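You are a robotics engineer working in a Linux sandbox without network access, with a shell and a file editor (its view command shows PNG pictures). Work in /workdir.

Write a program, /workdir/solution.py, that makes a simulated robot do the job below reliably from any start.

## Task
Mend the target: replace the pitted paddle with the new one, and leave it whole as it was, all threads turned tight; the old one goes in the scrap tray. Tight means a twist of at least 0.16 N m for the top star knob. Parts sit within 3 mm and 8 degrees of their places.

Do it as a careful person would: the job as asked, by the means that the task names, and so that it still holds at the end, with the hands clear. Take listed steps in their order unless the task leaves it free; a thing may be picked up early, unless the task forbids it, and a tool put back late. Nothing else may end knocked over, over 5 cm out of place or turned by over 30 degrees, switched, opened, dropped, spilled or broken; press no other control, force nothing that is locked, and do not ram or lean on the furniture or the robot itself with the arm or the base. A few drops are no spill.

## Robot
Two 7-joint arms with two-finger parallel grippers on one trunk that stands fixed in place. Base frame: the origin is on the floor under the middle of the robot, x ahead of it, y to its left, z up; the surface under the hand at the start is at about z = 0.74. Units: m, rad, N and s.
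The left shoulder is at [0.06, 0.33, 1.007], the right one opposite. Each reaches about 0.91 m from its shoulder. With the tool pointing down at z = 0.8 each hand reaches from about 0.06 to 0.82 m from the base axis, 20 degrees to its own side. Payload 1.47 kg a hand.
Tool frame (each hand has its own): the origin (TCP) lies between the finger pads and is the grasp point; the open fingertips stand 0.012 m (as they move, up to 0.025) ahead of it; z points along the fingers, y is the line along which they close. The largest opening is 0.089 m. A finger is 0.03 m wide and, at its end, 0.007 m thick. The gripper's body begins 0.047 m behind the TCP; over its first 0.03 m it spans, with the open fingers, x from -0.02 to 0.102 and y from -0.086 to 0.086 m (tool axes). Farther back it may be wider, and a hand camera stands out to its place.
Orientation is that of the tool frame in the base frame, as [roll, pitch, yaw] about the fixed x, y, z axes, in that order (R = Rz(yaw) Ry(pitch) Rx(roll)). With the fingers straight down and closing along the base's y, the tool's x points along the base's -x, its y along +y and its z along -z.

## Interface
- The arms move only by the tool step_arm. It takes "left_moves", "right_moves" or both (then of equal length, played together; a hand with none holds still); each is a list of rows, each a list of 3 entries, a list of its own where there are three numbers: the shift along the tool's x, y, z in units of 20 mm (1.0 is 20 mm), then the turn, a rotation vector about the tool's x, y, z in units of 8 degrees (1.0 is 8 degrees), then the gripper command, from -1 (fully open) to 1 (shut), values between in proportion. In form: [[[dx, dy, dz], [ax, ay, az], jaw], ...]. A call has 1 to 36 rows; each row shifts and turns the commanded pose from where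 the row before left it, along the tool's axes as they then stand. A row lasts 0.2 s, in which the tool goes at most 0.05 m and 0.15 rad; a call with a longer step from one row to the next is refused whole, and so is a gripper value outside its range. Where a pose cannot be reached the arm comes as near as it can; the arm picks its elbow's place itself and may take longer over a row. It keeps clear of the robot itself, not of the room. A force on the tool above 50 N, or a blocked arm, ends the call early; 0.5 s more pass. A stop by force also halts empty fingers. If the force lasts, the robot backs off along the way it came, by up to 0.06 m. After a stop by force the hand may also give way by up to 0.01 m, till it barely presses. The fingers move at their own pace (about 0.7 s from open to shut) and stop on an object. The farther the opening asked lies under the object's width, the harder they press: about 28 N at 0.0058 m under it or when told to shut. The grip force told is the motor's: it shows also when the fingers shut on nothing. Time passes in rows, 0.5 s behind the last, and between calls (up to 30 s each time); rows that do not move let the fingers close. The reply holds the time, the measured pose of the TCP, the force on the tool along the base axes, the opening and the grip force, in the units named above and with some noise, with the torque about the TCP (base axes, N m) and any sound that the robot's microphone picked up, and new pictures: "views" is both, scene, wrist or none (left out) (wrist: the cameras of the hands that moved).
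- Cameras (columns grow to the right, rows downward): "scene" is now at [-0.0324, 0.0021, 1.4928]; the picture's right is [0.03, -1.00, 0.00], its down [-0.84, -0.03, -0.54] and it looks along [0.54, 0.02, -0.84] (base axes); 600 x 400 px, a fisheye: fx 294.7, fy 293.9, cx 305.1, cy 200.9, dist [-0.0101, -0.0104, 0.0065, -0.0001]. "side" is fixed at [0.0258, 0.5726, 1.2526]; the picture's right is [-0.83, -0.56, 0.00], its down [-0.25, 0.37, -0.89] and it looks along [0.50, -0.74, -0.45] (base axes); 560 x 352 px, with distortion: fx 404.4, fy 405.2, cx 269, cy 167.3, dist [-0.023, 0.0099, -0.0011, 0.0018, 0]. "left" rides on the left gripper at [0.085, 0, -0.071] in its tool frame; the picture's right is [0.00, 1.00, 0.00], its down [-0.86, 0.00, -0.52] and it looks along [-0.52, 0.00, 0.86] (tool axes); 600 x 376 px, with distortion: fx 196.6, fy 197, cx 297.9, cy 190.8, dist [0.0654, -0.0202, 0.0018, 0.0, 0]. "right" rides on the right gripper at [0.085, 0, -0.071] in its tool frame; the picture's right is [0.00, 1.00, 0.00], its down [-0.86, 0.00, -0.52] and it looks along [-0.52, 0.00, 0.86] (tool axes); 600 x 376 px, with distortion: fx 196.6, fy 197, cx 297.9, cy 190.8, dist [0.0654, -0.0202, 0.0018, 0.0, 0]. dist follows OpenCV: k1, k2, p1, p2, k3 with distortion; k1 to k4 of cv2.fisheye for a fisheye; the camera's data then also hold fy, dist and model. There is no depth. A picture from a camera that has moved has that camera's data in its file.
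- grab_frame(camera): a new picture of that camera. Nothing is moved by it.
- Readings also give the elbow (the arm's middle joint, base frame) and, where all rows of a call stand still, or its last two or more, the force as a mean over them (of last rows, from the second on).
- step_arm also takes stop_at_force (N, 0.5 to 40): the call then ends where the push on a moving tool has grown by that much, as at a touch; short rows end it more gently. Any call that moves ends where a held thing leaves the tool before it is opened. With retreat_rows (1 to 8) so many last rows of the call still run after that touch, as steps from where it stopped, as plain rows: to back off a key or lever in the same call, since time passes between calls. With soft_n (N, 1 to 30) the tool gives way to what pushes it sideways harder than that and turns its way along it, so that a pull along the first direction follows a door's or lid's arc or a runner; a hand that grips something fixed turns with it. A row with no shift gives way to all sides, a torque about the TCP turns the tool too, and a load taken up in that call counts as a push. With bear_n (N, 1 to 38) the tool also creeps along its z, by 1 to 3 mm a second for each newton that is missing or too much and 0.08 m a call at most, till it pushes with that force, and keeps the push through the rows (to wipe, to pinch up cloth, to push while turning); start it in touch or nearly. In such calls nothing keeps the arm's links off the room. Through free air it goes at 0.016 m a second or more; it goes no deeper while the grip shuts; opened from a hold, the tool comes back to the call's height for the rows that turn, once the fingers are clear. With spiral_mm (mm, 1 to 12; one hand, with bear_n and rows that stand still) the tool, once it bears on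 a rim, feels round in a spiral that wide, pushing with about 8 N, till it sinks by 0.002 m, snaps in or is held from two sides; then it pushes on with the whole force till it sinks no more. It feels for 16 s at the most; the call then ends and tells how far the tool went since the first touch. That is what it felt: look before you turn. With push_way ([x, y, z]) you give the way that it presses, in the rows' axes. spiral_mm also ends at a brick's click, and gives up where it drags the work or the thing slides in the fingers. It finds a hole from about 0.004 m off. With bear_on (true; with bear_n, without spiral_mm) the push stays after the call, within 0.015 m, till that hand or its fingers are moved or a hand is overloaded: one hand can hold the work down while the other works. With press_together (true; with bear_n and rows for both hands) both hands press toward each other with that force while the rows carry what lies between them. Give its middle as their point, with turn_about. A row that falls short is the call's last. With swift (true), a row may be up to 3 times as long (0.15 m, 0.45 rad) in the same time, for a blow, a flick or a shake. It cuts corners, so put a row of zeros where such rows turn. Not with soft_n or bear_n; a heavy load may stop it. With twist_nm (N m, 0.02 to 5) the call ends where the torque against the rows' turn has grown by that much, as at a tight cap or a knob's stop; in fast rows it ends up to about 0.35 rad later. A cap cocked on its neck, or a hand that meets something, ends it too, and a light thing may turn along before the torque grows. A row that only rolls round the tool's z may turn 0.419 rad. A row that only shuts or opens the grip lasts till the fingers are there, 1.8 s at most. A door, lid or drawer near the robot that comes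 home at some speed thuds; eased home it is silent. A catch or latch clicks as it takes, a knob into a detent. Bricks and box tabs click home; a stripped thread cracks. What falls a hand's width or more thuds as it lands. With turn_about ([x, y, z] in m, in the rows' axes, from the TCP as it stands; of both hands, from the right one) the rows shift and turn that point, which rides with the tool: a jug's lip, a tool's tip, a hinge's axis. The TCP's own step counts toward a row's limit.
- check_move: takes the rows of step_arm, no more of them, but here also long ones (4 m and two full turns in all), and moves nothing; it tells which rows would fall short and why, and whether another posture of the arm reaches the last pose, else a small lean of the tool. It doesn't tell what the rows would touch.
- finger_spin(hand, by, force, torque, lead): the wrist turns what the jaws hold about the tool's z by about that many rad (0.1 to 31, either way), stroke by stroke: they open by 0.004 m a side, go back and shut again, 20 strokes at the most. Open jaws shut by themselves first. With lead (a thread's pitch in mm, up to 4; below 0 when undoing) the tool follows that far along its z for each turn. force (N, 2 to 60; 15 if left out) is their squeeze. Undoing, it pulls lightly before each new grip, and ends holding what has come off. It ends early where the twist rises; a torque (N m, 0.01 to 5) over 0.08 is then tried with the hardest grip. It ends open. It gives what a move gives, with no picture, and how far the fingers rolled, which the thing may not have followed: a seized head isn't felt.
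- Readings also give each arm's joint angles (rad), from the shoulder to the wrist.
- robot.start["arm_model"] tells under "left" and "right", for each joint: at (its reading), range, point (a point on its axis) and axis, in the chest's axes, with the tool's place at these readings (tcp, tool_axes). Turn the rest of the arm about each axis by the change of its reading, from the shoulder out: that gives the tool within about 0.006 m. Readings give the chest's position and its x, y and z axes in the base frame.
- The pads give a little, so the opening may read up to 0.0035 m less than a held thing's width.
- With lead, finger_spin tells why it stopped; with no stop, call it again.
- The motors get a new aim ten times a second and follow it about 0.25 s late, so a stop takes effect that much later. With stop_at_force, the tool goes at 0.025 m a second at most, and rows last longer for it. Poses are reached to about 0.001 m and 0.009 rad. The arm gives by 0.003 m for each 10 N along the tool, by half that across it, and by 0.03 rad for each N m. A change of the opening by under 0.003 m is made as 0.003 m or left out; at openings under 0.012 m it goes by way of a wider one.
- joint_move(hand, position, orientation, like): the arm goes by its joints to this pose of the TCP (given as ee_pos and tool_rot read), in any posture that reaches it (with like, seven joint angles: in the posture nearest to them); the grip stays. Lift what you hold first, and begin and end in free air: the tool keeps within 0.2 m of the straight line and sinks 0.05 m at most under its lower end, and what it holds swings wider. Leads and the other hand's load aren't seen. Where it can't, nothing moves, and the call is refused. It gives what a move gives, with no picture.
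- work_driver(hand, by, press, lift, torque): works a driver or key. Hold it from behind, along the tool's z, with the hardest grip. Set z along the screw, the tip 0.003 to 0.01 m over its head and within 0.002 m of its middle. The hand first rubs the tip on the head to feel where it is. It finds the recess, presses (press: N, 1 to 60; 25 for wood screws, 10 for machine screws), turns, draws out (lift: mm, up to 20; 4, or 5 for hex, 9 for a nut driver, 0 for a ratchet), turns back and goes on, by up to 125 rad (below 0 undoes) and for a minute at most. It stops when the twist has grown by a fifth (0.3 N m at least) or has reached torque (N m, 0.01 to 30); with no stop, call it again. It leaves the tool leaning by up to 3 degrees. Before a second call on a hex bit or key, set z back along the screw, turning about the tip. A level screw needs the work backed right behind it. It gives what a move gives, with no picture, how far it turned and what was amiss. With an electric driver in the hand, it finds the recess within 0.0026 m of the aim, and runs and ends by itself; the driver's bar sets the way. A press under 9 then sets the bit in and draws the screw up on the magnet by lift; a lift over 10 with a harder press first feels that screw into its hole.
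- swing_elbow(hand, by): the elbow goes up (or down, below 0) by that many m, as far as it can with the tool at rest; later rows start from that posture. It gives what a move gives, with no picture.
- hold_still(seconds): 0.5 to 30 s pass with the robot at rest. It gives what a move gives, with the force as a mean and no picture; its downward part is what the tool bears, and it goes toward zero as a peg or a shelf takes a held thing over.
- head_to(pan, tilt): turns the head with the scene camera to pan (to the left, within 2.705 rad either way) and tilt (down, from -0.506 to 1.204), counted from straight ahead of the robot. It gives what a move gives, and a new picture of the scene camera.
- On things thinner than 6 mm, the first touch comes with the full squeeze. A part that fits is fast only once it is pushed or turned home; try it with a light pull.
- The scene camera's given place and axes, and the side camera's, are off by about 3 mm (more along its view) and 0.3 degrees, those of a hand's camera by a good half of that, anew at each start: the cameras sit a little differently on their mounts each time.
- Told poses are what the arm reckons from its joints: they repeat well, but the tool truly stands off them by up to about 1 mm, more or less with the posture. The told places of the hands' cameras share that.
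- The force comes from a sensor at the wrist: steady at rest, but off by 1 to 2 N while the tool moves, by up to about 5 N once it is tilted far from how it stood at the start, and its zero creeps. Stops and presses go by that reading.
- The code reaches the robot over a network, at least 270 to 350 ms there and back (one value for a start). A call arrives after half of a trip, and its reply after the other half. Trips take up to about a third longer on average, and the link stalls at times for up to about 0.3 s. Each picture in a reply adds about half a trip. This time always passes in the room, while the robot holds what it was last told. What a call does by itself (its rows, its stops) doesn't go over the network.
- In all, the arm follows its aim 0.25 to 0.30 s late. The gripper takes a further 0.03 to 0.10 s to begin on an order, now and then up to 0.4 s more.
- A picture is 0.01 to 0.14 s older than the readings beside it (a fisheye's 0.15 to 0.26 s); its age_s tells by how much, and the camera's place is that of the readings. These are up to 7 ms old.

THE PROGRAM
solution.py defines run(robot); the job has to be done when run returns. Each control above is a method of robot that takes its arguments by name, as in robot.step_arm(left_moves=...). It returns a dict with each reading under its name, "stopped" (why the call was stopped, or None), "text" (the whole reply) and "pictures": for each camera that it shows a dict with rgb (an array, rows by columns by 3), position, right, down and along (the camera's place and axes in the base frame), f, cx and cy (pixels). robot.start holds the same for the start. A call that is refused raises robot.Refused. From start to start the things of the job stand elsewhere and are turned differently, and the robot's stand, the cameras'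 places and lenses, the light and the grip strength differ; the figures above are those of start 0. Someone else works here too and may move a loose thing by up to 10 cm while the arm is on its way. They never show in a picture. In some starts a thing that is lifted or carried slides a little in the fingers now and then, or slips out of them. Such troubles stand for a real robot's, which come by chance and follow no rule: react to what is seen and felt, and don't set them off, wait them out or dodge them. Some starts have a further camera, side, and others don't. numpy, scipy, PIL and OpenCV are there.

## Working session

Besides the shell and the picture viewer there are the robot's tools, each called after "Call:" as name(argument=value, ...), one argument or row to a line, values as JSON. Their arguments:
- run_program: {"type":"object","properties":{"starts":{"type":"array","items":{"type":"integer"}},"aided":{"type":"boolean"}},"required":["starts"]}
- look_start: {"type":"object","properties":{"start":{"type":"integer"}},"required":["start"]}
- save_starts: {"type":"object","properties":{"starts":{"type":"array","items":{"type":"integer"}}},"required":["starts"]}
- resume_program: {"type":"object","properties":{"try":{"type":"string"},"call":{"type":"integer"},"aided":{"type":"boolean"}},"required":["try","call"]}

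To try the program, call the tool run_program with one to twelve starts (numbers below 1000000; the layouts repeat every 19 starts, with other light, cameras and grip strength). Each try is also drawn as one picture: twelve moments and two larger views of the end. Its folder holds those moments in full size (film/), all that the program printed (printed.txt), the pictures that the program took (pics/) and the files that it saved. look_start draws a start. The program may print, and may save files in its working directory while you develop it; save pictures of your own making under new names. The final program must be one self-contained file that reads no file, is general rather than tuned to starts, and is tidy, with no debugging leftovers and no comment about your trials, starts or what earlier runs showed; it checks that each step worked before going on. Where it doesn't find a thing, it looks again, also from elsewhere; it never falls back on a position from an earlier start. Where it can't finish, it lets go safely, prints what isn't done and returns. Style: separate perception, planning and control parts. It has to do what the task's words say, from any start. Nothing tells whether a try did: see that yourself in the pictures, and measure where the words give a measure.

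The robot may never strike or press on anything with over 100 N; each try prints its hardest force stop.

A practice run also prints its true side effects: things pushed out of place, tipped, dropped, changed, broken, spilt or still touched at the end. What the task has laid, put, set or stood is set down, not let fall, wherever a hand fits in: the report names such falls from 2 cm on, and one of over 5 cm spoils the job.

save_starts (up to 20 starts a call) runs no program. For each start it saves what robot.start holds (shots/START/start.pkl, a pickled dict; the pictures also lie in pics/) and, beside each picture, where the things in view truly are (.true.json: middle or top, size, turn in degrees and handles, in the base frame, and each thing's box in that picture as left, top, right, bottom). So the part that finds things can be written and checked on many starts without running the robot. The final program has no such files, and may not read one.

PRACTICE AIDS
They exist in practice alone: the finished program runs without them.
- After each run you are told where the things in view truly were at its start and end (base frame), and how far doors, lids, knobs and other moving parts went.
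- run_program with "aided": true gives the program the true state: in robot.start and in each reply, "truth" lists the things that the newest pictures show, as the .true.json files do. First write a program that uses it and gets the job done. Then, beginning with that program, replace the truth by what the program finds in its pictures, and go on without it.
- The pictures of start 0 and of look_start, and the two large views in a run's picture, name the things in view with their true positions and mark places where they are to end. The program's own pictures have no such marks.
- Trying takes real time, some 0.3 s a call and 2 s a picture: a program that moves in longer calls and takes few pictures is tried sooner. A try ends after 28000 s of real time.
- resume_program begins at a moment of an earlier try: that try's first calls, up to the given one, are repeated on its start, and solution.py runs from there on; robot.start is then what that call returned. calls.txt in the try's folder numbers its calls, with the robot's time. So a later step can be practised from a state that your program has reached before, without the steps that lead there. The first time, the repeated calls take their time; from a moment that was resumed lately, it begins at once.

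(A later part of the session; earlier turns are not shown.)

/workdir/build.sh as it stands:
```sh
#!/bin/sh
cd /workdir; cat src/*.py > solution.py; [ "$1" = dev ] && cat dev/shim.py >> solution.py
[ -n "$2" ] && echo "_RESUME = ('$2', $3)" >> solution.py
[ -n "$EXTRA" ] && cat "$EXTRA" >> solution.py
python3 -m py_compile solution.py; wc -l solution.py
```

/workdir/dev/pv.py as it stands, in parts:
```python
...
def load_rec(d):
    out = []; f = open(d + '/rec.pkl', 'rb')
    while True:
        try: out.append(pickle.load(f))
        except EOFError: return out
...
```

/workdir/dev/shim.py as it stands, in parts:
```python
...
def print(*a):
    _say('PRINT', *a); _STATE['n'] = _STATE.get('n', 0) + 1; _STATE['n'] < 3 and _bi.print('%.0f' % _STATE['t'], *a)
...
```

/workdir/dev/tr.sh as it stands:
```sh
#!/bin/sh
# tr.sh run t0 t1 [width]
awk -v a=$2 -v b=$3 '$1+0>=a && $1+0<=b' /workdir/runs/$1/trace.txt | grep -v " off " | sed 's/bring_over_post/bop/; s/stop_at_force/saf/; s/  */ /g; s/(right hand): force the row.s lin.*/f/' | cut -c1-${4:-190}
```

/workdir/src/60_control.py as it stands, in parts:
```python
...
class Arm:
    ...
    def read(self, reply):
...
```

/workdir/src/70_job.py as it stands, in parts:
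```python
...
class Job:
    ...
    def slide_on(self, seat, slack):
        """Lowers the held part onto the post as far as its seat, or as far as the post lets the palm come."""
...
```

```bash
cd /workdir; dev/tr.sh 028_start68 504 680 170 | grep -v "^ *[0-9.]* *off" | awk '!/refine/ || $5>0.78' | cut -c1-170 | head -80;  ./build.sh dev 027_start58 133
```

```text
 504.0 #221 look_near.view_from.travel r 4 [ 0.4794 -0.0142 0.9845] F [0.4, -0.2, 0.2] Tz -0.01 w 0.0512 
 504.0 grasp knob back 0.175 cost 5.7 open 0.055 MAKESHIFT lean 0 [-0.0085 0.0036 0.0062] yaw -89 room 0.0031
 538.0 #223 close_on.go_above.travel r 13 [0.4669 0.0443 0.9847] F [0.7, 0.3, -0.1] Tz 0.0 w 0.0544 
 538.0 refine stand 1 0.95 at [ 0.623 -0.082 0.741] err [0.8 0.5 0.6] yaw -97.5/-97 tilt 0.0/0
 538.0 refine knob 1 0.89 at [0.47 0.044 0.756] err [-0.9 1. 1.6] yaw -77.9/-170 tilt 62.9/61
 538.0 grasp knob back 0.176 cost 5.5 open 0.055 MAKESHIFT lean 0 [-0.0079 0.0036 0.0063] yaw -93 room 0.0039
 541.0 #225 close_on.hover.move r 6 [0.4675 0.0445 0.8248] F [0.5, 0.5, 0.1] Tz -0.01 w 0.0544 
 541.0 refine knob 2 0.91 at [0.47 0.044 0.756] err [-0.6 1.1 1.6] yaw -73.2/-170 tilt 62.3/61
 541.0 refine knob 2 0.94 at [0.471 0.044 0.755] err [-0.2 1. 1.5] yaw -154.9/-170 tilt 61.0/61
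 541.0 refine knob 2 0.95 at [0.471 0.044 0.755] err [-0.4 1.2 1.4] yaw -74.4/-170 tilt 61.1/61
 541.0 refine knob 2 0.89 at [0.47 0.044 0.756] err [-0.5 1. 1.5] yaw -71.8/-170 tilt 62.2/61
 541.0 refine knob 2 0.91 at [0.47 0.044 0.756] err [-0.5 1.1 1.6] yaw -72.9/-170 tilt 62.2/61
 541.0 grasp knob clutter 1.0000 back 0.180 cost 6.5 open 0.051 MAKESHIFT lean 30 [-0.0018 0.0088 0.0175] yaw -103 room 0.0032
 552.9 #227 hover.go_above.travel r 10 [0.4591 0.0135 0.984 ] F [0.1, 0.7, 0.1] Tz 0.0 w 0.0512 
 554.9 #228 close_on.hover.move r 6 [0.4605 0.0135 0.8045] F [0.1, 0.6, -0.3] Tz 0.0 w 0.0512 
 557.4 #229 close_on.reach_for.feel r 8 {'saf': 4} [0.4641 0.0327 0.7702] F [-0.2, 0.2, -0.6] Tz 0.0 w 0.0512 
 558.7 #230 close_on.reach_for.grip r 1 [0.464 0.0324 0.7697] F [-0.3, 0.3, -0.4] Tz -0.01 w 0.0357 
 560.5 #231 rise.<genexpr>.feel r 5 {'saf': 5} [0.4645 0.0327 0.79 ] F [0.0, 0.4, -0.6] Tz -0.01 w 0.0357 
 562.8 #232 lift.go_above.travel r 7 [0.4642 0.0329 0.9845] F [0.1, 0.5, -0.8] Tz 0.01 w 0.0357 
 565.1 #233 park.go_above.travel r 6 [ 0.4887 -0.0872 0.9844] F [0.4, 0.2, 0.2] Tz -0.02 w 0.0357 
 565.1 refine stand 1 0.99 at [ 0.623 -0.081 0.741] err [0.7 1.2 0.6] yaw -97.5/-97 tilt 0.0/0
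 565.1 grip_on knob change [ 0.9 0.9 -1.4 0.3 -1.8 3.2] share 0.94 at [ 0.492 -0.082 0.967] err [-0.1 1.8 1.7] yaw -69.5/-130 tilt 39.4/40
 567.4 #235 set_down.go_above.travel r 1 [ 0.4871 -0.0883 0.9842] F [0.4, 0.3, -0.4] Tz -0.02 w 0.0357 
 569.2 #236 set_down.lower.move r 5 [ 0.4879 -0.0892 0.828 ] F [0.4, 0.2, 0.2] Tz -0.01 w 0.0357 
 572.1 #237 set_down.lower.feel r 10 {'saf': 3} [ 0.4888 -0.0885 0.7811] F [0.5, 0.0, -0.2] Tz -0.01 w 0.0357 
 574.0 #238 set_down.lower.feel r 10 {'saf': 2} [ 0.4885 -0.0878 0.7754] F [0.5, 0.1, 0.3] Tz -0.02 w 0.0357 STOP 5 f
 575.3 #239 leave.let_go.grip r 1 [ 0.4884 -0.0878 0.7754] F [0.3, 0.1, 0.0] Tz -0.01 w 0.0508 
 576.8 #240 lower.leave.move r 3 [ 0.4876 -0.0904 0.8251] F [0.2, -0.1, -0.5] Tz -0.02 w 0.0508 
 576.8 PRINT Trying to screw the knob on tight: the knob is not where it was
 578.6 #242 recover.grip r 1 [ 0.4883 -0.0898 0.8252] F [0.3, 0.4, 0.0] Tz -0.01 w 0.0508 
 585.9 #243 rise.<genexpr>.feel r 32 {'saf': 6} [ 0.4876 -0.0901 0.9849] F [0.3, 0.1, 0.1] Tz -0.02 w 0.0508 
 589.2 #244 look_near.view_from.travel r 12 [ 0.5038 -0.1525 0.9851] F [0.5, 0.3, 0.3] Tz -0.01 w 0.0508 
 591.4 #246 look_near.view_from.travel r 4 [ 0.4797 -0.015 0.9846] F [0.7, 0.2, 0.2] Tz 0.0 w 0.0508 
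 591.4 refine knob 2 1.00 at [ 0.483 -0.09 0.756] err [-0.4 -0.2 0.3] yaw -66.5/-59 tilt 87.5/90
 591.4 refine knob 2 0.91 at [ 0.484 -0.09 0.754] err [ 0.5 -0.2 -1.6] yaw -87.8/-59 tilt 79.4/90
 591.4 refine knob 2 1.00 at [ 0.483 -0.09 0.756] err [-0.3 -0.1 0.1] yaw -72.4/-59 tilt 85.7/90
 591.4 refine knob 2 0.79 at [ 0.484 -0.09 0.755] err [ 0.9 0. -1.3] yaw -62.1/-59 tilt 75.6/90
 591.4 refine knob 2 0.99 at [ 0.483 -0.09 0.756] err [-0.4 -0.2 0.2] yaw -66.5/-59 tilt 87.7/90
 591.4 refine knob 2 0.99 at [ 0.483 -0.09 0.756] err [-0.4 -0.3 0.2] yaw -73.0/-59 tilt 87.7/90
 591.4 refine knob 2 0.99 at [ 0.483 -0.09 0.756] err [-0.4 -0.4 0.3] yaw -72.9/-59 tilt 88.0/90
 591.4 grasp knob back 0.181 cost 0.1 open 0.052 [-0.0128 0.0041 0.0134] yaw 31 room 0.0034
 604.6 #248 close_on.go_above.travel r 3 [ 0.4713 -0.0969 0.9849] F [0.7, 0.3, 0.0] Tz -0.01 w 0.0508 
 604.6 refine stand 1 1.00 at [ 0.623 -0.081 0.741] err [1.1 0.7 0.6] yaw -97.5/-97 tilt 0.0/0
 604.6 refine knob 1 0.99 at [ 0.483 -0.09 0.756] err [-0.2 0. 0.4] yaw -71.2/-59 tilt 86.1/90
 604.6 grasp knob back 0.181 cost 0.0 open 0.052 [-0.0126 0.004 0.0133] yaw 31 room 0.0034
 607.4 #250 close_on.hover.move r 6 [ 0.4471 -0.1116 0.8225] F [0.5, 0.2, -0.6] Tz 0.02 w 0.0508 
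 607.4 refine knob 2 0.95 at [ 0.483 -0.09 0.756] err [-0.2 -0.1 0.1] yaw -65.5/-59 tilt 88.0/90
 607.4 refine knob 2 0.95 at [ 0.483 -0.09 0.755] err [ 0.2 0.2 -0.6] yaw -78.9/-59 tilt 84.0/90
 607.4 refine knob 2 0.95 at [ 0.483 -0.09 0.756] err [ 0. -0.1 -0.1] yaw -66.0/-59 tilt 88.2/90
 607.4 refine knob 2 0.96 at [ 0.483 -0.09 0.756] err [-0.1 -0. 0.1] yaw -63.5/-59 tilt 88.6/90
 607.4 refine knob 2 0.96 at [ 0.483 -0.09 0.756] err [-0.2 0.1 0.1] yaw -64.0/-59 tilt 88.2/90
 607.4 refine knob 2 0.96 at [ 0.483 -0.09 0.756] err [-0.1 -0. 0.1] yaw -64.6/-59 tilt 88.3/90
 607.4 grasp knob clutter 1.0000 back 0.181 cost 0.0 open 0.052 [-0.0135 0.0037 0.0128] yaw 31 room 0.0034
 615.7 #252 close_on.hover.move r 1 [ 0.4556 -0.1057 0.8046] F [0.6, 0.5, -0.7] Tz 0.0 w 0.0508 
 618.1 #253 close_on.reach_for.feel r 8 {'saf': 4} [ 0.4723 -0.0973 0.77 ] F [0.7, 0.4, -0.9] Tz 0.0 w 0.0508 
 619.6 #254 close_on.reach_for.grip r 1 [ 0.4721 -0.0972 0.7701] F [0.6, 0.4, -0.8] Tz 0.01 w 0.0328 
 621.5 #255 rise.<genexpr>.feel r 5 {'saf': 5} [ 0.4719 -0.0973 0.79 ] F [0.6, 0.3, -1.0] Tz 0.02 w 0.0328 
 623.8 #256 lift.go_above.travel r 7 [ 0.4714 -0.0973 0.9849] F [0.5, 0.3, -0.9] Tz 0.02 w 0.0328 
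 629.8 #257 park.go_above.travel r 25 [ 0.4914 -0.108 0.9852] F [-0.8, 0.8, -0.8] Tz -0.06 w 0.0328 
 629.8 grip_on knob change [-1.6 0.7 2.9 0. 1.3 0.7] share 0.94 at [ 0.492 -0.094 0.967] err [1. 0.6 1.1] yaw 105.1/105 tilt 7.0/8
 631.7 #259 set_down.go_above.travel r 1 [ 0.4906 -0.1081 0.9847] F [-0.6, 0.9, -0.6] Tz -0.04 w 0.0328 
 633.6 #260 set_down.lower.move r 5 [ 0.4911 -0.1081 0.8277] F [-0.9, 1.1, -0.7] Tz -0.07 w 0.0328 
 636.5 #261 set_down.lower.feel r 10 {'saf': 3} [ 0.4917 -0.1085 0.7812] F [-0.4, 0.9, -0.8] Tz -0.01 w 0.0328 
 638.5 #262 set_down.lower.feel r 11 {'saf': 2} [ 0.4913 -0.108 0.7745] F [-0.8, 0.7, -0.3] Tz -0.09 w 0.0328 STOP 6 f
 640.0 #263 leave.let_go.grip r 1 [ 0.4913 -0.1081 0.7744] F [-1.1, 0.7, -0.7] Tz -0.09 w 0.0517 
 641.4 #264 lower.leave.move r 3 [ 0.4915 -0.1456 0.8074] F [-0.6, 0.6, -0.9] Tz -0.03 w 0.0517 
 641.4 refine knob 1 0.98 at [ 0.492 -0.098 0.753] err [ 0.5 0.7 -0.7] yaw 104.6/104 tilt 6.5/0
 644.2 #266 leave.go_above.travel r 6 [ 0.4909 -0.1462 0.9849] F [-0.6, 1.1, -0.9] Tz -0.03 w 0.0517 
 644.2 PRINT Trying to screw the knob on tight: the knob lay awkwardly and has to be picked up anew
 648.6 #267 look_near.view_from.travel r 18 [ 0.5021 -0.1671 0.9853] F [0.2, 0.3, -0.4] Tz -0.01 w 0.0517 
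 650.8 #269 look_near.view_from.travel r 4 [ 0.4826 -0.0293 0.985 ] F [0.0, -0.2, -0.7] Tz 0.0 w 0.0517 
 650.8 refine knob 2 0.99 at [ 0.492 -0.098 0.755] err [0.2 0.8 0.8] yaw 43.7/104 tilt 2.5/0
 650.8 refine knob 2 0.99 at [ 0.492 -0.098 0.755] err [0.1 0.8 0.8] yaw 44.9/104 tilt 2.0/0
 650.8 refine knob 2 0.79 at [ 0.492 -0.099 0.767] err [ 0.1 0.3 13.1] yaw -136.3/104 tilt 177.0/0
 650.8 refine knob 2 0.79 at [ 0.492 -0.099 0.767] err [ 0. 0.4 13.2] yaw 104.6/104 tilt 177.7/0
 650.8 refine knob 2 0.84 at [ 0.491 -0.095 0.759] err [-0.6 3.7 5.3] yaw -66.1/104 tilt 40.7/0
 650.8 refine knob 2 0.88 at [ 0.496 -0.099 0.757] err [4.5 0.4 3.4] yaw -124.9/104 tilt 49.4/0
 650.8 refine knob 2 0.99 at [ 0.492 -0.098 0.755] err [0.2 0.8 0.9] yaw 44.0/104 tilt 2.4/0
 650.8 refine knob 2 0.79 at [ 0.492 -0.099 0.767] err [ 0.2 0.3 13. ] yaw 163.8/104 tilt 176.5/0
 650.8 refine knob 2 0.86 at [ 0.492 -0.102 0.759] err [ 0.5 -2.6 5.4] yaw 98.7/104 tilt 41.9/0
2008 solution.py
```

Call:
resume_program(
  try="runs/027_start58",
  call=133,
  aided=true,
)

```text
start 58: the program ran to its end; ended at 797 s after 178 calls; force stops 0; side effects: none; picture: runs/029_start58/film.png
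truly, at the start (base frame, m): target stand middle [0.392, -0.056, 0.826], turned -19.0 degrees; white paddle middle [0.43, -0.069, 0.789], turned -19.0 degrees; brass sleeve middle [0.392, -0.056, 0.813], turned -19.0 degrees; new paddle middle [0.284, -0.213, 0.756], turned -28.0 degrees; brass sleeve middle [0.392, -0.056, 0.861], turned -19.0 degrees; yellow paddle middle [0.43, -0.069, 0.884], turned -19.0 degrees; top star knob middle [0.392, -0.056, 0.914], turned -19.0 degrees; pitted paddle middle [0.354, -0.043, 0.837], turned 161.0 degrees; scrap tray top [0.385, 0.19, 0.744], turned -90.0 degrees; scrap tray middle [0.385, 0.19, 0.755], turned -90.0 degrees; wooden peg block middle [0.383, -0.225, 0.765], turned -94.0 degrees; mop box middle [0.395, -0.38, 0.748], turned -86.0 degrees; patch pack middle [0.295, -0.38, 0.749], turned -86.0 degrees
truly, at the end (base frame, m): target stand middle [0.389, -0.059, 0.826], turned -19.0 degrees; white paddle middle [0.428, -0.072, 0.789], turned -19.0 degrees; brass sleeve middle [0.389, -0.058, 0.813], turned -19.0 degrees; new paddle middle [0.351, -0.046, 0.836], turned 162.0 degrees; brass sleeve middle [0.389, -0.059, 0.861], turned 93.0 degrees; yellow paddle middle [0.428, -0.071, 0.884], turned -18.0 degrees; top star knob middle [0.389, -0.059, 0.914], turned -72.0 degrees; pitted paddle middle [0.386, 0.19, 0.763], turned 58.0 degrees; scrap tray top [0.385, 0.19, 0.744], turned -90.0 degrees; patch pack middle [0.295, -0.38, 0.749], turned -86.0 degrees; mop box middle [0.395, -0.38, 0.748], turned -86.0 degrees; wooden peg block middle [0.383, -0.225, 0.765], turned -94.0 degrees; mailer left inner wall middle [0.33, -0.508, 0.741], turned to 0.0 degrees (shut 90.0, open 0.0); mailer left wall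 top middle [0.33, -0.54, 0.741], turned to 0.0 degrees (shut 90.0, open 0.0); mailer left outer wall middle [0.33, -0.572, 0.741], turned to -0.0 degrees (shut 90.0, open 0.0); mailer left front ear middle [0.246, -0.58, 0.741], turned to -0.0 degrees (shut 90.0, open 0.0)
truly, parts that move: mailer left inner wall turns from 90 (shut) to 0 (open) degrees: 0 at the start, 0 to 0 on the way, 0 at the end; mailer left wall top turns from 90 (shut) to 0 (open) degrees: 0 at the start, 0 to 0 on the way, 0 at the end; mailer left outer wall turns from 90 (shut) to 0 (open) degrees: -0 at the start, -0 to -0 on the way, -0 at the end; mailer left front ear turns from 90 (shut) to 0 (open) degrees: -0 at the start, -0 to -0 on the way, -0 at the end; mailer left lid wing turns from 90 (shut) to 0 (open) degrees: 0 at the start, 0 to 0 on the way, 0 at the end; mailer left back ear turns from 90 (shut) to 0 (open) degrees: 0 at the start, 0 to 0 on the way, 0 at the end
293 Trying to put on the new paddle: the fingers did not get hold of the new paddle
344 Trying to put on the new paddle: the fingers did not get hold of the new paddle
```

```bash
cd /workdir; dev/tr.sh 029_start58 313 440 170 | grep -v "^ *[0-9.]* *off" | awk '!/refine/ || $6>0.8' | cut -c1-170 | head -60; cat > /tmp/q.py <<'EOF'
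exec(open('/workdir/dev/pv.py').read())
R=load_rec('runs/029_start58'); last=None
for i,r in enumerate(R):
    if isinstance(r[2],dict):
        T=[t for t in r[2].get('truth',[]) if t['name']=='target stand' and 'centre' in t]
        if T and (T[0]['centre'],T[0]['yaw'])!=last: last=(T[0]['centre'],T[0]['yaw']); print(i,r[2].get('time_s'),last)
EOF
python3 /tmp/q.py
```

```text
 313.0 #132 look_near.view_from.travel r 4 [ 0.2756 -0.1444 0.9851] F [-0.1, 0.3, -0.3] Tz 0.01 w 0.0444 
 313.0 refine new paddle 2 0.92 at [ 0.208 -0.229 0.75 ] err [ 1.6 -1.3 -0.4] yaw -32.1/-32 tilt 91.9/92
 313.0 refine new paddle 2 0.92 at [ 0.208 -0.229 0.75 ] err [ 1.6 -1.3 -0.3] yaw -32.1/-32 tilt 91.9/92
 313.0 grasp new paddle back 0.276 cost 2.3 open 0.051 MAKESHIFT lean 30 [ 0.0475 -0.0173 0.0005] yaw -32 room 0.0030
 334.1 #134 close_on.go_above.travel r 5 [ 0.2636 -0.2475 0.9848] F [-0.3, 0.5, -0.3] Tz 0.0 w 0.0516 
 334.1 refine stand 1 0.96 at [ 0.394 -0.056 0.74 ] err [ 1.7 -0.3 0. ] yaw -18.9/-19 tilt 0.0/0
 334.1 refine new paddle 1 0.97 at [ 0.208 -0.229 0.75 ] err [ 1.4 -1.4 -0.1] yaw -32.0/-32 tilt 88.0/92
 334.1 grasp new paddle back 0.276 cost 2.2 open 0.051 MAKESHIFT lean 30 [ 0.0476 -0.0171 0.0006] yaw -32 room 0.0032
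 337.5 #136 close_on.hover.move r 6 [ 0.2724 -0.2689 0.8222] F [0.0, 0.8, 0.1] Tz 0.05 w 0.0516 
 337.5 refine new paddle 2 0.97 at [ 0.208 -0.229 0.75 ] err [ 1. -1.2 0.6] yaw -32.0/-32 tilt 87.4/92
 337.5 grasp new paddle clutter 0.0200 back 0.276 cost 2.2 open 0.052 MAKESHIFT lean 30 [ 0.0477 -0.0162 0.0011] yaw -32 room 0.0032
 340.2 #138 close_on.hover.move r 1 [ 0.2642 -0.2633 0.8055] F [-0.2, 0.4, 0.0] Tz 0.01 w 0.0516 
 342.6 #139 close_on.reach_for.feel r 8 {'saf': 4} [ 0.2465 -0.2535 0.7706] F [0.0, 0.4, 0.0] Tz 0.02 w 0.0516 
 344.1 #140 close_on.reach_for.grip r 1 [ 0.2467 -0.2533 0.7712] F [-0.3, 0.9, 2.1] Tz 0.02 w 0.012 
 344.1 PRINT Trying to put on the new paddle: the fingers did not get hold of the new paddle
 345.5 #141 recover.grip r 1 [ 0.2471 -0.2533 0.77 ] F [-0.1, 0.3, 0.0] Tz 0.01 w 0.0528 
 353.7 #142 rise.<genexpr>.feel r 36 {'saf': 6} [ 0.2468 -0.2535 0.9502] F [-0.1, 0.6, -0.3] Tz 0.02 w 0.0528 
 356.0 #143 rise.<genexpr>.feel r 7 {'saf': 6} [ 0.2471 -0.2536 0.9854] F [0.0, 0.4, -0.1] Tz 0.01 w 0.0528 
 358.1 #144 survey.view_from.travel r 6 [ 0.3204 -0.3602 1.1002] F [-0.4, 0.7, -0.3] Tz -0.01 w 0.0528 
 361.2 #146 survey.view_from.travel r 9 [0.3301 0.0005 1.1 ] F [-0.1, 0.3, -0.5] Tz -0.01 w 0.0528 
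 367.0 #148 survey.view_from.travel r 22 [ 0.5405 -0.0601 1.0993] F [-0.4, 0.2, -0.4] Tz -0.01 w 0.0528 
 370.2 #150 survey.view_from.travel r 9 [ 0.5499 -0.4197 1.1003] F [-0.3, 0.8, -0.1] Tz -0.01 w 0.0528 
 377.9 #152 look_near.view_from.travel r 23 [ 0.28 -0.3236 0.9842] F [0.3, 0.3, -0.4] Tz -0.01 w 0.0528 
 380.1 #154 look_near.view_from.travel r 4 [ 0.2469 -0.1834 0.9849] F [0.5, 0.5, -0.1] Tz 0.0 w 0.0528 
 380.1 refine new paddle 2 0.97 at [ 0.215 -0.234 0.75 ] err [ 1.4 -1.3 -0.3] yaw -32.3/-32 tilt 91.2/92
 380.1 refine new paddle 2 0.97 at [ 0.215 -0.234 0.75 ] err [ 1.4 -1.2 -0.3] yaw -32.3/-32 tilt 91.3/92
 380.1 grasp new paddle back 0.282 cost 0.8 open 0.038 MAKESHIFT lean 0 [ 0.035 -0.0145 0.0003] yaw -32 room 0.0024
 385.1 #156 close_on.go_above.travel r 5 [ 0.2619 -0.244 0.985 ] F [-0.4, 0.5, -0.4] Tz 0.0 w 0.0376 
 385.1 refine stand 1 0.97 at [ 0.394 -0.056 0.74 ] err [ 1.6 -0.4 0. ] yaw -18.8/-19 tilt 0.0/0
 385.1 refine new paddle 1 0.95 at [ 0.215 -0.234 0.75 ] err [ 1. -1.2 0.4] yaw -32.1/-32 tilt 88.8/92
 385.1 grasp new paddle back 0.282 cost 0.7 open 0.038 MAKESHIFT lean 0 [ 0.0352 -0.0139 0.0003] yaw -32 room 0.0024
 388.3 #158 close_on.hover.move r 6 [ 0.243 -0.2516 0.8266] F [0.0, 0.2, 0.0] Tz 0.0 w 0.0376 
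 388.3 refine new paddle 2 0.92 at [ 0.215 -0.234 0.751] err [ 1.1 -1.4 0.8] yaw -32.3/-32 tilt 88.4/92
 388.3 refine new paddle 2 0.91 at [ 0.215 -0.234 0.752] err [ 1.1 -1.3 1. ] yaw -32.3/-32 tilt 91.7/92
 388.3 refine new paddle 2 0.92 at [ 0.215 -0.234 0.752] err [ 1.1 -1.3 0.8] yaw -32.3/-32 tilt 88.3/92
 388.3 grasp new paddle clutter 0.0220 back 0.282 cost 0.7 open 0.036 MAKESHIFT lean 0 [ 0.0347 -0.0133 0.001 ] yaw -32 room 0.0022
 392.3 #160 close_on.hover.move r 1 [ 0.2438 -0.2519 0.8069] F [-0.2, 0.3, -0.2] Tz 0.0 w 0.0376 
 394.9 #161 close_on.reach_for.feel r 9 {'saf': 4} [ 0.2441 -0.2512 0.7664] F [0.0, 0.3, -0.1] Tz -0.01 w 0.0376 
 396.4 #162 close_on.reach_for.grip r 1 [ 0.2441 -0.2512 0.7666] F [0.0, 0.4, 0.1] Tz 0.0 w 0.012 
 398.3 #163 rise.<genexpr>.feel r 5 {'saf': 5} [ 0.2441 -0.2512 0.7869] F [0.1, 0.3, -1.3] Tz -0.01 w 0.012 
 400.5 #164 lift.go_above.travel r 7 [ 0.2435 -0.2505 0.9849] F [-0.4, 0.3, -1.3] Tz -0.01 w 0.012 
 404.1 #165 park.go_above.travel r 9 [ 0.5466 -0.0425 0.9857] F [0.0, 0.5, -1.3] Tz -0.01 w 0.012 
 404.1 refine stand 1 0.97 at [ 0.393 -0.057 0.74 ] err [ 1. -1.2 0. ] yaw -19.0/-19 tilt 0.0/0
 404.1 grip_on new paddle change [-0.3 -0.6 5.2 0. -0.7 -0.6] share 0.65 at [ 0.528 -0.012 0.969] err [-2.1 3.7 -4.1] yaw -59.5/-60 tilt 89.9/90
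 407.1 #167 set_down.go_above.travel r 1 [ 0.5466 -0.0428 0.9855] F [0.0, 0.5, -1.3] Tz 0.0 w 0.012 
 408.9 #168 set_down.lower.move r 5 [ 0.5474 -0.0429 0.8217] F [0.3, 0.0, -1.2] Tz -0.01 w 0.012 
 411.8 #169 set_down.lower.feel r 10 {'saf': 3} [ 0.5469 -0.0429 0.7739] F [-0.1, 0.3, -1.0] Tz 0.01 w 0.012 
 413.8 #170 set_down.lower.feel r 11 {'saf': 2} [ 0.5478 -0.0428 0.7667] F [-0.1, 0.5, -0.3] Tz 0.01 w 0.012 STOP 6 f
 415.3 #171 leave.let_go.grip r 1 [ 0.5478 -0.0428 0.7667] F [-0.1, 0.5, -0.1] Tz 0.01 w 0.036 
 416.8 #172 lower.leave.move r 3 [ 0.5518 -0.0472 0.8165] F [0.1, 0.2, -0.6] Tz 0.0 w 0.036 
 419.4 #174 leave.go_above.travel r 6 [ 0.5517 -0.047 0.9853] F [0.2, 0.5, -0.5] Tz 0.0 w 0.036 
 419.4 PRINT Trying to put on the new paddle: the new paddle lay awkwardly and has to be picked up anew
 422.3 #175 look_near.view_from.travel r 10 [ 0.5609 -0.113 0.9843] F [-0.4, 1.1, -0.7] Tz -0.01 w 0.036 
 424.5 #177 look_near.view_from.travel r 4 [0.5374 0.0226 0.9853] F [0.2, 0.4, -0.5] Tz 0.0 w 0.036 
 424.5 refine new paddle 2 0.91 at [ 0.533 -0.017 0.75 ] err [ 0.8 -0.9 -0.3] yaw -60.6/-61 tilt 89.1/90
 424.5 refine new paddle 2 0.93 at [ 0.533 -0.016 0.75 ] err [ 0.4 -0.4 0.1] yaw -60.7/-61 tilt 87.6/90
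 424.5 refine new paddle 2 0.92 at [ 0.533 -0.017 0.75 ] err [ 0.7 -0.9 -0.2] yaw -60.6/-61 tilt 89.0/90
 424.5 refine new paddle 2 0.92 at [ 0.533 -0.018 0.751] err [ 1. -1.3 -0.2] yaw -60.1/-61 tilt 89.5/90
 424.5 grasp new paddle back 0.046 cost 0.6 open 0.044 [0. 0.0222 0. ] yaw -240 room 0.0055
 434.5 #179 close_on.go_above.travel r 31 [ 0.5349 -0.017 0.9849] F [-0.4, 1.1, -0.6] Tz 0.0 w 0.044 
0 0.0 ([0.392, -0.056, 0.826], -19.0)
211 511.5 ([0.389, -0.059, 0.826], -19.0)
```

```bash
cd /workdir; dev/tr.sh 029_start58 470 535 220 | awk '!/refine/ || $6>0.8' | cut -c1-220 | head -70
```

```text
 471.1 #197 bop.take_from_left.travel r 1 [ 0.4502 -0.0304 1.1022] F [0.1, 0.3, -0.1] Tz 0.01 w 0.0376 
 475.0 #199 take_from_left.reach_for.feel r 12 {'saf': 4} [ 0.4483 -0.0296 1.0424] F [0.0, 0.3, -0.2] Tz 0.01 w 0.0376 
 476.5 #200 take_from_left.reach_for.grip r 1 [ 0.4487 -0.0297 1.0425] F [1.6, 0.0, -0.3] Tz -0.04 w 0.02 
 477.7 #201 take_from_left.send_left_home.grip l 1 [0.4505 0.0542 1.0211] F [-0.3, -0.1, -0.2] Tz 0.05 w 0.03 
 479.0 #202 take_from_left.send_left_home.move l 2 [0.4501 0.1343 1.0215] F [-0.2, 0.0, 0.0] Tz 0.04 w 0.03 
 481.4 #203 take_from_left.send_left_home.reposture l 0 [0.3803 0.48 1.12 ] F [0.2, -0.2, 0.0] Tz 0.01 w 0.03 
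 484.1 #204 bop.go_above.travel r 9 [ 0.3928 -0.0573 0.9844] F [0.2, 0.0, 0.1] Tz 0.01 w 0.02 
 484.1 refine stand 1 0.98 at [ 0.393 -0.057 0.74 ] err [ 1.1 -0.8 0.1] yaw -19.1/-19 tilt 0.0/0
 484.1 grip_on new paddle change [-0.9 -1.2 1.1 0.6 2.4 -0. ] share 0.96 at [ 0.394 -0.058 0.961] err [ 0.3 -1.1 1.6] yaw 161.2/161 tilt 2.3/178
 484.1 refine stand 1 0.98 at [ 0.393 -0.057 0.74 ] err [ 1.1 -0.8 0.1] yaw -19.1/-19 tilt 0.0/0
 486.0 #206 put_on.slide_on.move r 2 [ 0.3917 -0.055 0.9625] F [-0.1, 0.4, -0.2] Tz 0.0 w 0.02 
 487.5 #207 put_on.slide_on.feel r 3 {'saf': 3} [ 0.3919 -0.0556 0.9523] F [-0.1, 0.5, -0.2] Tz 0.01 w 0.02 
 489.4 #208 put_on.slide_on.feel r 17 {'saf': 3} [ 0.3921 -0.0558 0.9359] F [-0.3, 0.0, 0.5] Tz 0.0 w 0.02 STOP 5 f
 505.9 #209 put_on.slide_on.seek_hole r 5 {'bear_n': 4, 'spiral_mm': 1.5} [ 0.3911 -0.0556 0.8771] F [0.6, 0.6, 0.0] Tz 0.01 w 0.02 the right tool went since the first touch: [-0.0008, 0.0001, -0.0588]
 507.4 #210 put_on.slide_on.feel r 2 {'saf': 3} [ 0.3911 -0.0554 0.8721] F [1.0, 0.3, -0.4] Tz 0.0 w 0.02 STOP 2 f
 511.5 #211 put_on.slide_on.seek_hole r 5 {'bear_n': 7, 'spiral_mm': 1.5} [ 0.3882 -0.0583 0.8654] F [-1.8, -0.4, -0.5] Tz 0.01 w 0.02 the right tool went since the first touch: [-0.0029, -0.003, 0.0] / STOP 5 (right han
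 512.5 #212 put_on.slide_on.feel r 1 {'saf': 3} [ 0.3883 -0.0583 0.8654] F [-6.4, -5.1, 5.3] Tz 0.09 w 0.02 STOP 1 f
 512.5 refine stand 1 0.93 at [ 0.39 -0.06 0.74] err [ 1.4 -0.6 -0. ] yaw -19.0/-19 tilt 0.0/0
 515.5 #214 leave.let_go.grip r 1 [ 0.3882 -0.0585 0.8654] F [0.0, 0.4, -0.2] Tz 0.0 w 0.0384 
 517.0 #215 put_on.leave.move r 3 [ 0.3886 -0.0574 0.9162] F [0.1, 0.1, -0.6] Tz 0.0 w 0.0384 
 518.6 #216 leave.go_above.travel r 4 [ 0.3874 -0.0578 0.985 ] F [0.0, 0.2, -0.5] Tz 0.0 w 0.0384 
 518.6 ===== put on the new paddle True
 518.6 grasp upper sleeve back 0.138 cost 0.1 open 0.036 [0. 0. 0.0223] yaw -60 room 0.0083
 521.6 #218 close_on.go_above.travel r 6 [0.4336 0.0477 0.9858] F [-0.5, 0.7, -0.6] Tz 0.01 w 0.0352 
 521.6 refine stand 1 0.88 at [ 0.39 -0.057 0.74 ] err [1.2 1.6 0.1] yaw -20.6/-19 tilt 0.0/0
 521.6 refine upper sleeve 1 0.90 at [0.432 0.046 0.751] err [ 0.9 -1.2 -0.4] yaw 0.1/0 tilt 2.1/0
 521.6 grasp upper sleeve back 0.140 cost 0.0 open 0.036 [0. 0. 0.0223] yaw -75 room 0.0078
 524.5 #220 close_on.hover.move r 6 [0.4333 0.0468 0.8333] F [-0.6, 0.5, -0.2] Tz 0.01 w 0.0352 
 524.5 refine upper sleeve 2 0.90 at [0.432 0.046 0.75 ] err [ 0.5 -0.8 -1.1] yaw 0.6/0 tilt 0.4/0
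 524.5 grasp upper sleeve clutter 0.0090 back 0.140 cost 0.0 open 0.036 [0. 0. 0.0223] yaw -74 room 0.0074
 526.5 #222 close_on.hover.move r 1 [0.4338 0.0474 0.813 ] F [0.0, 0.6, -0.5] Tz 0.01 w 0.0352 
 529.2 #223 close_on.reach_for.feel r 9 {'saf': 4} [0.4319 0.0463 0.7731] F [-0.1, 0.4, -0.4] Tz 0.01 w 0.0352 
 530.7 #224 close_on.reach_for.grip r 1 [0.4318 0.0463 0.7734] F [0.0, 0.3, -0.1] Tz 0.01 w 0.0172 
 532.4 #225 rise.<genexpr>.feel r 4 {'saf': 5} [0.4316 0.0467 0.7931] F [0.1, 0.4, -0.9] Tz 0.01 w 0.0172 
 534.6 #226 lift.go_above.travel r 7 [0.4313 0.0453 0.9852] F [-0.1, 0.3, -0.7] Tz 0.0 w 0.0172 
```

```bash
cd /workdir; grep -h -B3 -A3 "seek_hole" runs/0{18,19,23,24,26,27}_*/trace.txt | grep -v " off " | cut -c1-200 | sed "s/{'stop_at_force': /{/" | head -70; grep -c "slide_on.move" runs/0{18,19,23,24,26,27}_*/trace.txt | awk -F: '{s+=$2} END{print s}'
```

```text
 411.2 #186 put_on.slide_on.feel r 10 {3} [ 0.3886 -0.0517  0.9459] F [0.4, 0.0, 0.5] Tz 0.0 w 0.02 STOP 3 (right hand): force the row's lin
 416.3 #187 put_on.slide_on.seek_hole r 5 {'bear_n': 4, 'spiral_mm': 4} [ 0.3893 -0.0532  0.934 ] F [0.8, -0.1, 0.4] Tz -0.01 w 0.02 the right tool went since the first touch: [0.0008, -0.0014, -0.012
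 417.6 #188 put_on.slide_on.feel r 7 {3} [ 0.3895 -0.053   0.934 ] F [0.9, 0.0, 0.2] Tz 0.0 w 0.02 STOP 2 (right hand): force the row's lin
 423.2 #189 put_on.slide_on.seek_hole r 5 {'bear_n': 7, 'spiral_mm': 4} [ 0.3901 -0.0543  0.9059] F [0.7, 0.7, 0.2] Tz 0.0 w 0.02 the right tool went since the first touch: [0.0005, -0.0016, -0.0281] 
 424.6 #190 put_on.slide_on.feel r 1 {3} [ 0.3902 -0.0541  0.9058] F [0.6, -0.1, 0.2] Tz 0.0 w 0.02 STOP 1 (right hand): force the row's lin
--
 335.8 #141 put_on.slide_on.feel r 18 {3} [ 0.4556 -0.0676  0.9507] F [-0.8, 0.0, -0.8] Tz -0.01 w 0.0187 STOP 3 (right hand): force the row's lin
 348.5 #142 put_on.slide_on.seek_hole r 5 {'bear_n': 4, 'spiral_mm': 4} [ 0.4535 -0.0684  0.8765] F [0.0, 0.4, -0.9] Tz 0.0 w 0.0187 the right tool went since the first touch: [-0.0015, -0.0008, -0.06
 349.8 #143 put_on.slide_on.feel r 2 {3} [ 0.4536 -0.0683  0.8689] F [0.3, 0.3, -1.0] Tz 0.0 w 0.0187 
--
 418.6 #181 put_on.slide_on.feel r 10 {3} [ 0.457  -0.077   0.9461] F [0.4, 0.1, -0.1] Tz 0.0 w 0.0202 STOP 3 (right hand): force the row's lin
 428.8 #182 put_on.slide_on.seek_hole r 5 {'bear_n': 4, 'spiral_mm': 4} [ 0.4548 -0.0754  0.9065] F [0.8, 0.0, 0.2] Tz 0.0 w 0.0202 the right tool went since the first touch: [-0.0014, 0.0011, -0.0278
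 430.1 #183 put_on.slide_on.feel r 1 {3} [ 0.4551 -0.0753  0.9065] F [0.5, -0.2, -0.3] Tz 0.0 w 0.0202 STOP 1 (right hand): force the row's lin
--
 325.2 #151 put_on.slide_on.feel r 17 {3} [ 0.6208 -0.0675  0.9158] F [2.7, 1.3, -3.7] Tz 0.02 w 0.0198 STOP 9 (right hand): force the row's lin
 337.9 #152 put_on.slide_on.seek_hole r 5 {'bear_n': 4, 'spiral_mm': 4} [ 0.6216 -0.0657  0.8722] F [-1.0, 0.5, 3.3] Tz 0.0 w 0.0198 the right tool went since the first touch: [0.0011, 0.0018, -0.0436
 339.3 #153 put_on.slide_on.feel r 1 {3} [ 0.6218 -0.0657  0.8663] F [0.3, 0.9, 0.4] Tz 0.01 w 0.0198 STOP 1 (right hand): force the row's lin
--
 403.8 #191 put_on.slide_on.feel r 10 {3} [ 0.6197 -0.0678  0.9353] F [1.2, 0.1, 0.6] Tz 0.01 w 0.0198 STOP 6 (right hand): force the row's lin
 409.8 #192 put_on.slide_on.seek_hole r 5 {'bear_n': 4, 'spiral_mm': 4} [ 0.6208 -0.0672  0.9072] F [0.5, -0.8, 0.9] Tz 0.01 w 0.0198 the right tool went since the first touch: [0.001, 0.0007, -0.028]
 411.2 #193 put_on.slide_on.feel r 1 {3} [ 0.621  -0.0672  0.9072] F [0.1, -0.7, 0.8] Tz 0.01 w 0.0198 STOP 1 (right hand): force the row's lin
--
 445.0 #212 screw_on.slide_on.feel r 3 {3} [ 0.6216 -0.0683  0.9476] F [-0.1, -0.5, 0.4] Tz 0.01 w 0.0333 STOP 3 (right hand): force the row's lin
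 450.7 #213 screw_on.slide_on.seek_hole r 5 {'bear_n': 4, 'spiral_mm': 4} [ 0.6215 -0.0695  0.9433] F [-0.7, -1.9, 1.3] Tz 0.01 w 0.0333 the right tool went since the first touch: [-0.0001, -0.0009, -
 452.0 #214 screw_on.slide_on.feel r 1 {3} [ 0.6215 -0.0695  0.9433] F [-0.3, -1.1, 0.8] Tz 0.03 w 0.0333 STOP 1 (right hand): force the row's lin
--
 420.6 #184 put_on.slide_on.feel r 17 {3} [ 0.4753 -0.1967  0.9342] F [0.3, -0.2, -0.7] Tz 0.03 w 0.0199 STOP 6 (right hand): force the row's lin
 432.2 #185 put_on.slide_on.seek_hole r 5 {'bear_n': 4, 'spiral_mm': 4} [ 0.4748 -0.1983  0.8658] F [0.4, -0.2, -0.3] Tz 0.02 w 0.0199 the right tool went since the first touch: [-0.0003, -0.0005, -0.
 433.3 #186 put_on.slide_on.feel r 1 {3} [ 0.4744 -0.1984  0.8686] F [0.4, -0.1, -0.7] Tz 0.03 w 0.0199 
--
 464.6 #205 put_on.slide_on.feel r 15 {3} [ 0.4758 -0.1975  0.9314] F [0.3, -0.2, -0.6] Tz 0.03 w 0.0176 STOP 5 (right hand): force the row's lin
 473.0 #206 put_on.slide_on.seek_hole r 5 {'bear_n': 4, 'spiral_mm': 4} [ 0.4754 -0.1974  0.8815] F [0.1, -0.3, 0.2] Tz 0.03 w 0.0176 the right tool went since the first touch: [0.0004, 0.0002, -0.049
 474.4 #207 put_on.slide_on.feel r 2 {3} [ 0.4755 -0.1973  0.8815] F [0.0, -0.3, 0.1] Tz 0.03 w 0.0176 STOP 2 (right hand): force the row's lin
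--
 509.4 #226 put_on.slide_on.feel r 10 {3} [ 0.4758 -0.1964  0.9342] F [0.0, 0.0, -1.7] Tz 0.03 w 0.0199 STOP 6 (right hand): force the row's lin
 515.3 #227 put_on.slide_on.seek_hole r 5 {'bear_n': 4, 'spiral_mm': 4} [ 0.4752 -0.1953  0.9069] F [0.0, 0.5, 0.2] Tz 0.02 w 0.0199 the right tool went since the first touch: [-0.0006, 0.0009, -0.027
 516.6 #228 put_on.slide_on.feel r 1 {3} [ 0.4753 -0.1953  0.9069] F [0.2, -0.1, -0.3] Tz 0.02 w 0.0199 STOP 1 (right hand): force the row's lin
--
 306.2 #133 put_on.slide_on.feel r 18 {3} [ 0.3721 -0.0777  0.9075] F [-0.3, -0.3, -0.8] Tz 0.01 w 0.0201 STOP 12 (right hand): force the row's li
 314.6 #134 put_on.slide_on.seek_hole r 5 {'bear_n': 4, 'spiral_mm': 4} [ 0.3725 -0.0777  0.8652] F [0.4, 1.1, 0.3] Tz 0.01 w 0.0201 the right tool went since the first touch: [0.0, -0.0002, -0.039] /
 315.5 #135 put_on.slide_on.feel r 1 {3} [ 0.3724 -0.0777  0.8652] F [-0.5, 0.4, -0.4] Tz 0.01 w 0.0201 STOP 1 (right hand): force the row's lin
--
 384.9 #174 put_on.slide_on.feel r 10 {3} [ 0.3736 -0.0777  0.9346] F [-1.2, -0.1, 0.4] Tz 0.0 w 0.0201 STOP 5 (right hand): force the row's lin
 391.1 #175 put_on.slide_on.seek_hole r 5 {'bear_n': 4, 'spiral_mm': 4} [ 0.3724 -0.0784  0.9065] F [-0.1, 0.7, 1.2] Tz 0.0 w 0.0201 the right tool went since the first touch: [-0.0006, -0.0007, -0.02
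 392.4 #176 put_on.slide_on.feel r 1 {3} [ 0.3725 -0.0784  0.9065] F [-0.8, 0.5, 0.3] Tz 0.0 w 0.0201 STOP 1 (right hand): force the row's lin
--
 315.0 #132 put_on.slide_on.feel r 17 {3} [ 0.4883 -0.0808  0.9102] F [0.5, -0.6, -1.3] Tz 0.0 w 0.0199 STOP 11 (right hand): force the row's li
 324.8 #133 put_on.slide_on.seek_hole r 5 {'bear_n': 4, 'spiral_mm': 4} [ 0.4885 -0.0812  0.8654] F [0.3, 0.1, 0.3] Tz 0.02 w 0.0199 the right tool went since the first touch: [-0.0002, -0.0003, -0.03
 325.9 #134 put_on.slide_on.feel r 1 {3} [ 0.4884 -0.0812  0.8682] F [-0.1, 0.3, -1.4] Tz 0.0 w 0.0199 
--
 387.4 #167 put_on.slide_on.feel r 15 {3} [ 0.4891 -0.081   0.9324] F [-0.2, -0.1, -0.5] Tz 0.01 w 0.0178 STOP 6 (right hand): force the row's lin
 399.2 #168 put_on.slide_on.seek_hole r 5 {'bear_n': 4, 'spiral_mm': 4} [ 0.4882 -0.0816  0.884 ] F [0.9, 0.8, 0.3] Tz 0.01 w 0.0178 the right tool went since the first touch: [-0.001, -0.0004, 0.0001
 400.6 #169 put_on.slide_on.feel r 1 {3} [ 0.4884 -0.0816  0.8839] F [-0.1, 0.2, 0.5] Tz 0.01 w 0.0178 STOP 1 (right hand): force the row's lin
--
 437.0 #189 put_on.slide_on.feel r 10 {3} [ 0.4896 -0.0798  0.9465] F [-0.3, -0.2, -1.0] Tz 0.02 w 0.0199 STOP 3 (right hand): force the row's lin
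 444.2 #190 put_on.slide_on.seek_hole r 5 {'bear_n': 4, 'spiral_mm': 4} [ 0.4884 -0.0802  0.907 ] F [-0.4, 0.2, 0.2] Tz 0.01 w 0.0199 the right tool went since the first touch: [-0.0007, -0.0002, -0.0
 445.5 #191 put_on.slide_on.feel r 1 {3} [ 0.4885 -0.0802  0.9069] F [-0.3, -0.1, 0.0] Tz 0.02 w 0.0199 STOP 1 (right hand): force the row's lin
--
 396.6 #180 put_on.slide_on.feel r 18 {3} [ 0.6253 -0.0373  0.9115] F [1.2, -0.2, -1.7] Tz 0.0 w 0.0184 STOP 11 (right hand): force the row's li
 408.2 #181 put_on.slide_on.seek_hole r 5 {'bear_n': 4, 'spiral_mm': 4} [ 0.6254 -0.0375  0.8657] F [-0.7, -0.7, 1.9] Tz 0.01 w 0.0184 the right tool went since the first touch: [0.0, -0.0001, 0.0] / 
 409.4 #182 put_on.slide_on.feel r 1 {3} [ 0.6254 -0.0375  0.8677] F [1.0, 0.1, -1.7] Tz 0.0 w 0.0184 
--
 447.5 #207 put_on.slide_on.feel r 15 {3} [ 0.6269 -0.0389  0.9337] F [-0.3, -0.2, 0.6] Tz 0.0 w 0.0168 STOP 5 (right hand): force the row's lin
 465.5 #208 put_on.slide_on.seek_hole r 5 {'bear_n': 4, 'spiral_mm': 4} [ 0.625  -0.0381  0.8839] F [-0.2, -1.4, 0.9] Tz 0.0 w 0.0168 the right tool went since the first touch: [-0.0007, 0.0006, 0.0] 
 467.0 #209 put_on.slide_on.feel r 2 {3} [ 0.6251 -0.0381  0.8839] F [0.1, -0.8, 0.2] Tz 0.0 w 0.0168 STOP 2 (right hand): force the row's lin
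--
 503.4 #229 put_on.slide_on.feel r 10 {3} [ 0.626  -0.0356  0.9464] F [-0.4, -0.4, -1.0] Tz 0.0 w 0.02 STOP 3 (right hand): force the row's lin
 515.2 #230 put_on.slide_on.seek_hole r 5 {'bear_n': 4, 'spiral_mm': 4} [ 0.6264 -0.0375  0.907 ] F [0.1, -0.9, 0.9] Tz 0.01 w 0.02 the right tool went since the first touch: [0.0004, -0.0016, -0.0279
 516.7 #231 put_on.slide_on.feel r 2 {3} [ 0.6266 -0.0375  0.907 ] F [-0.1, -0.6, 0.5] Tz 0.01 w 0.02 STOP 2 (right hand): force the row's lin
--
198
```

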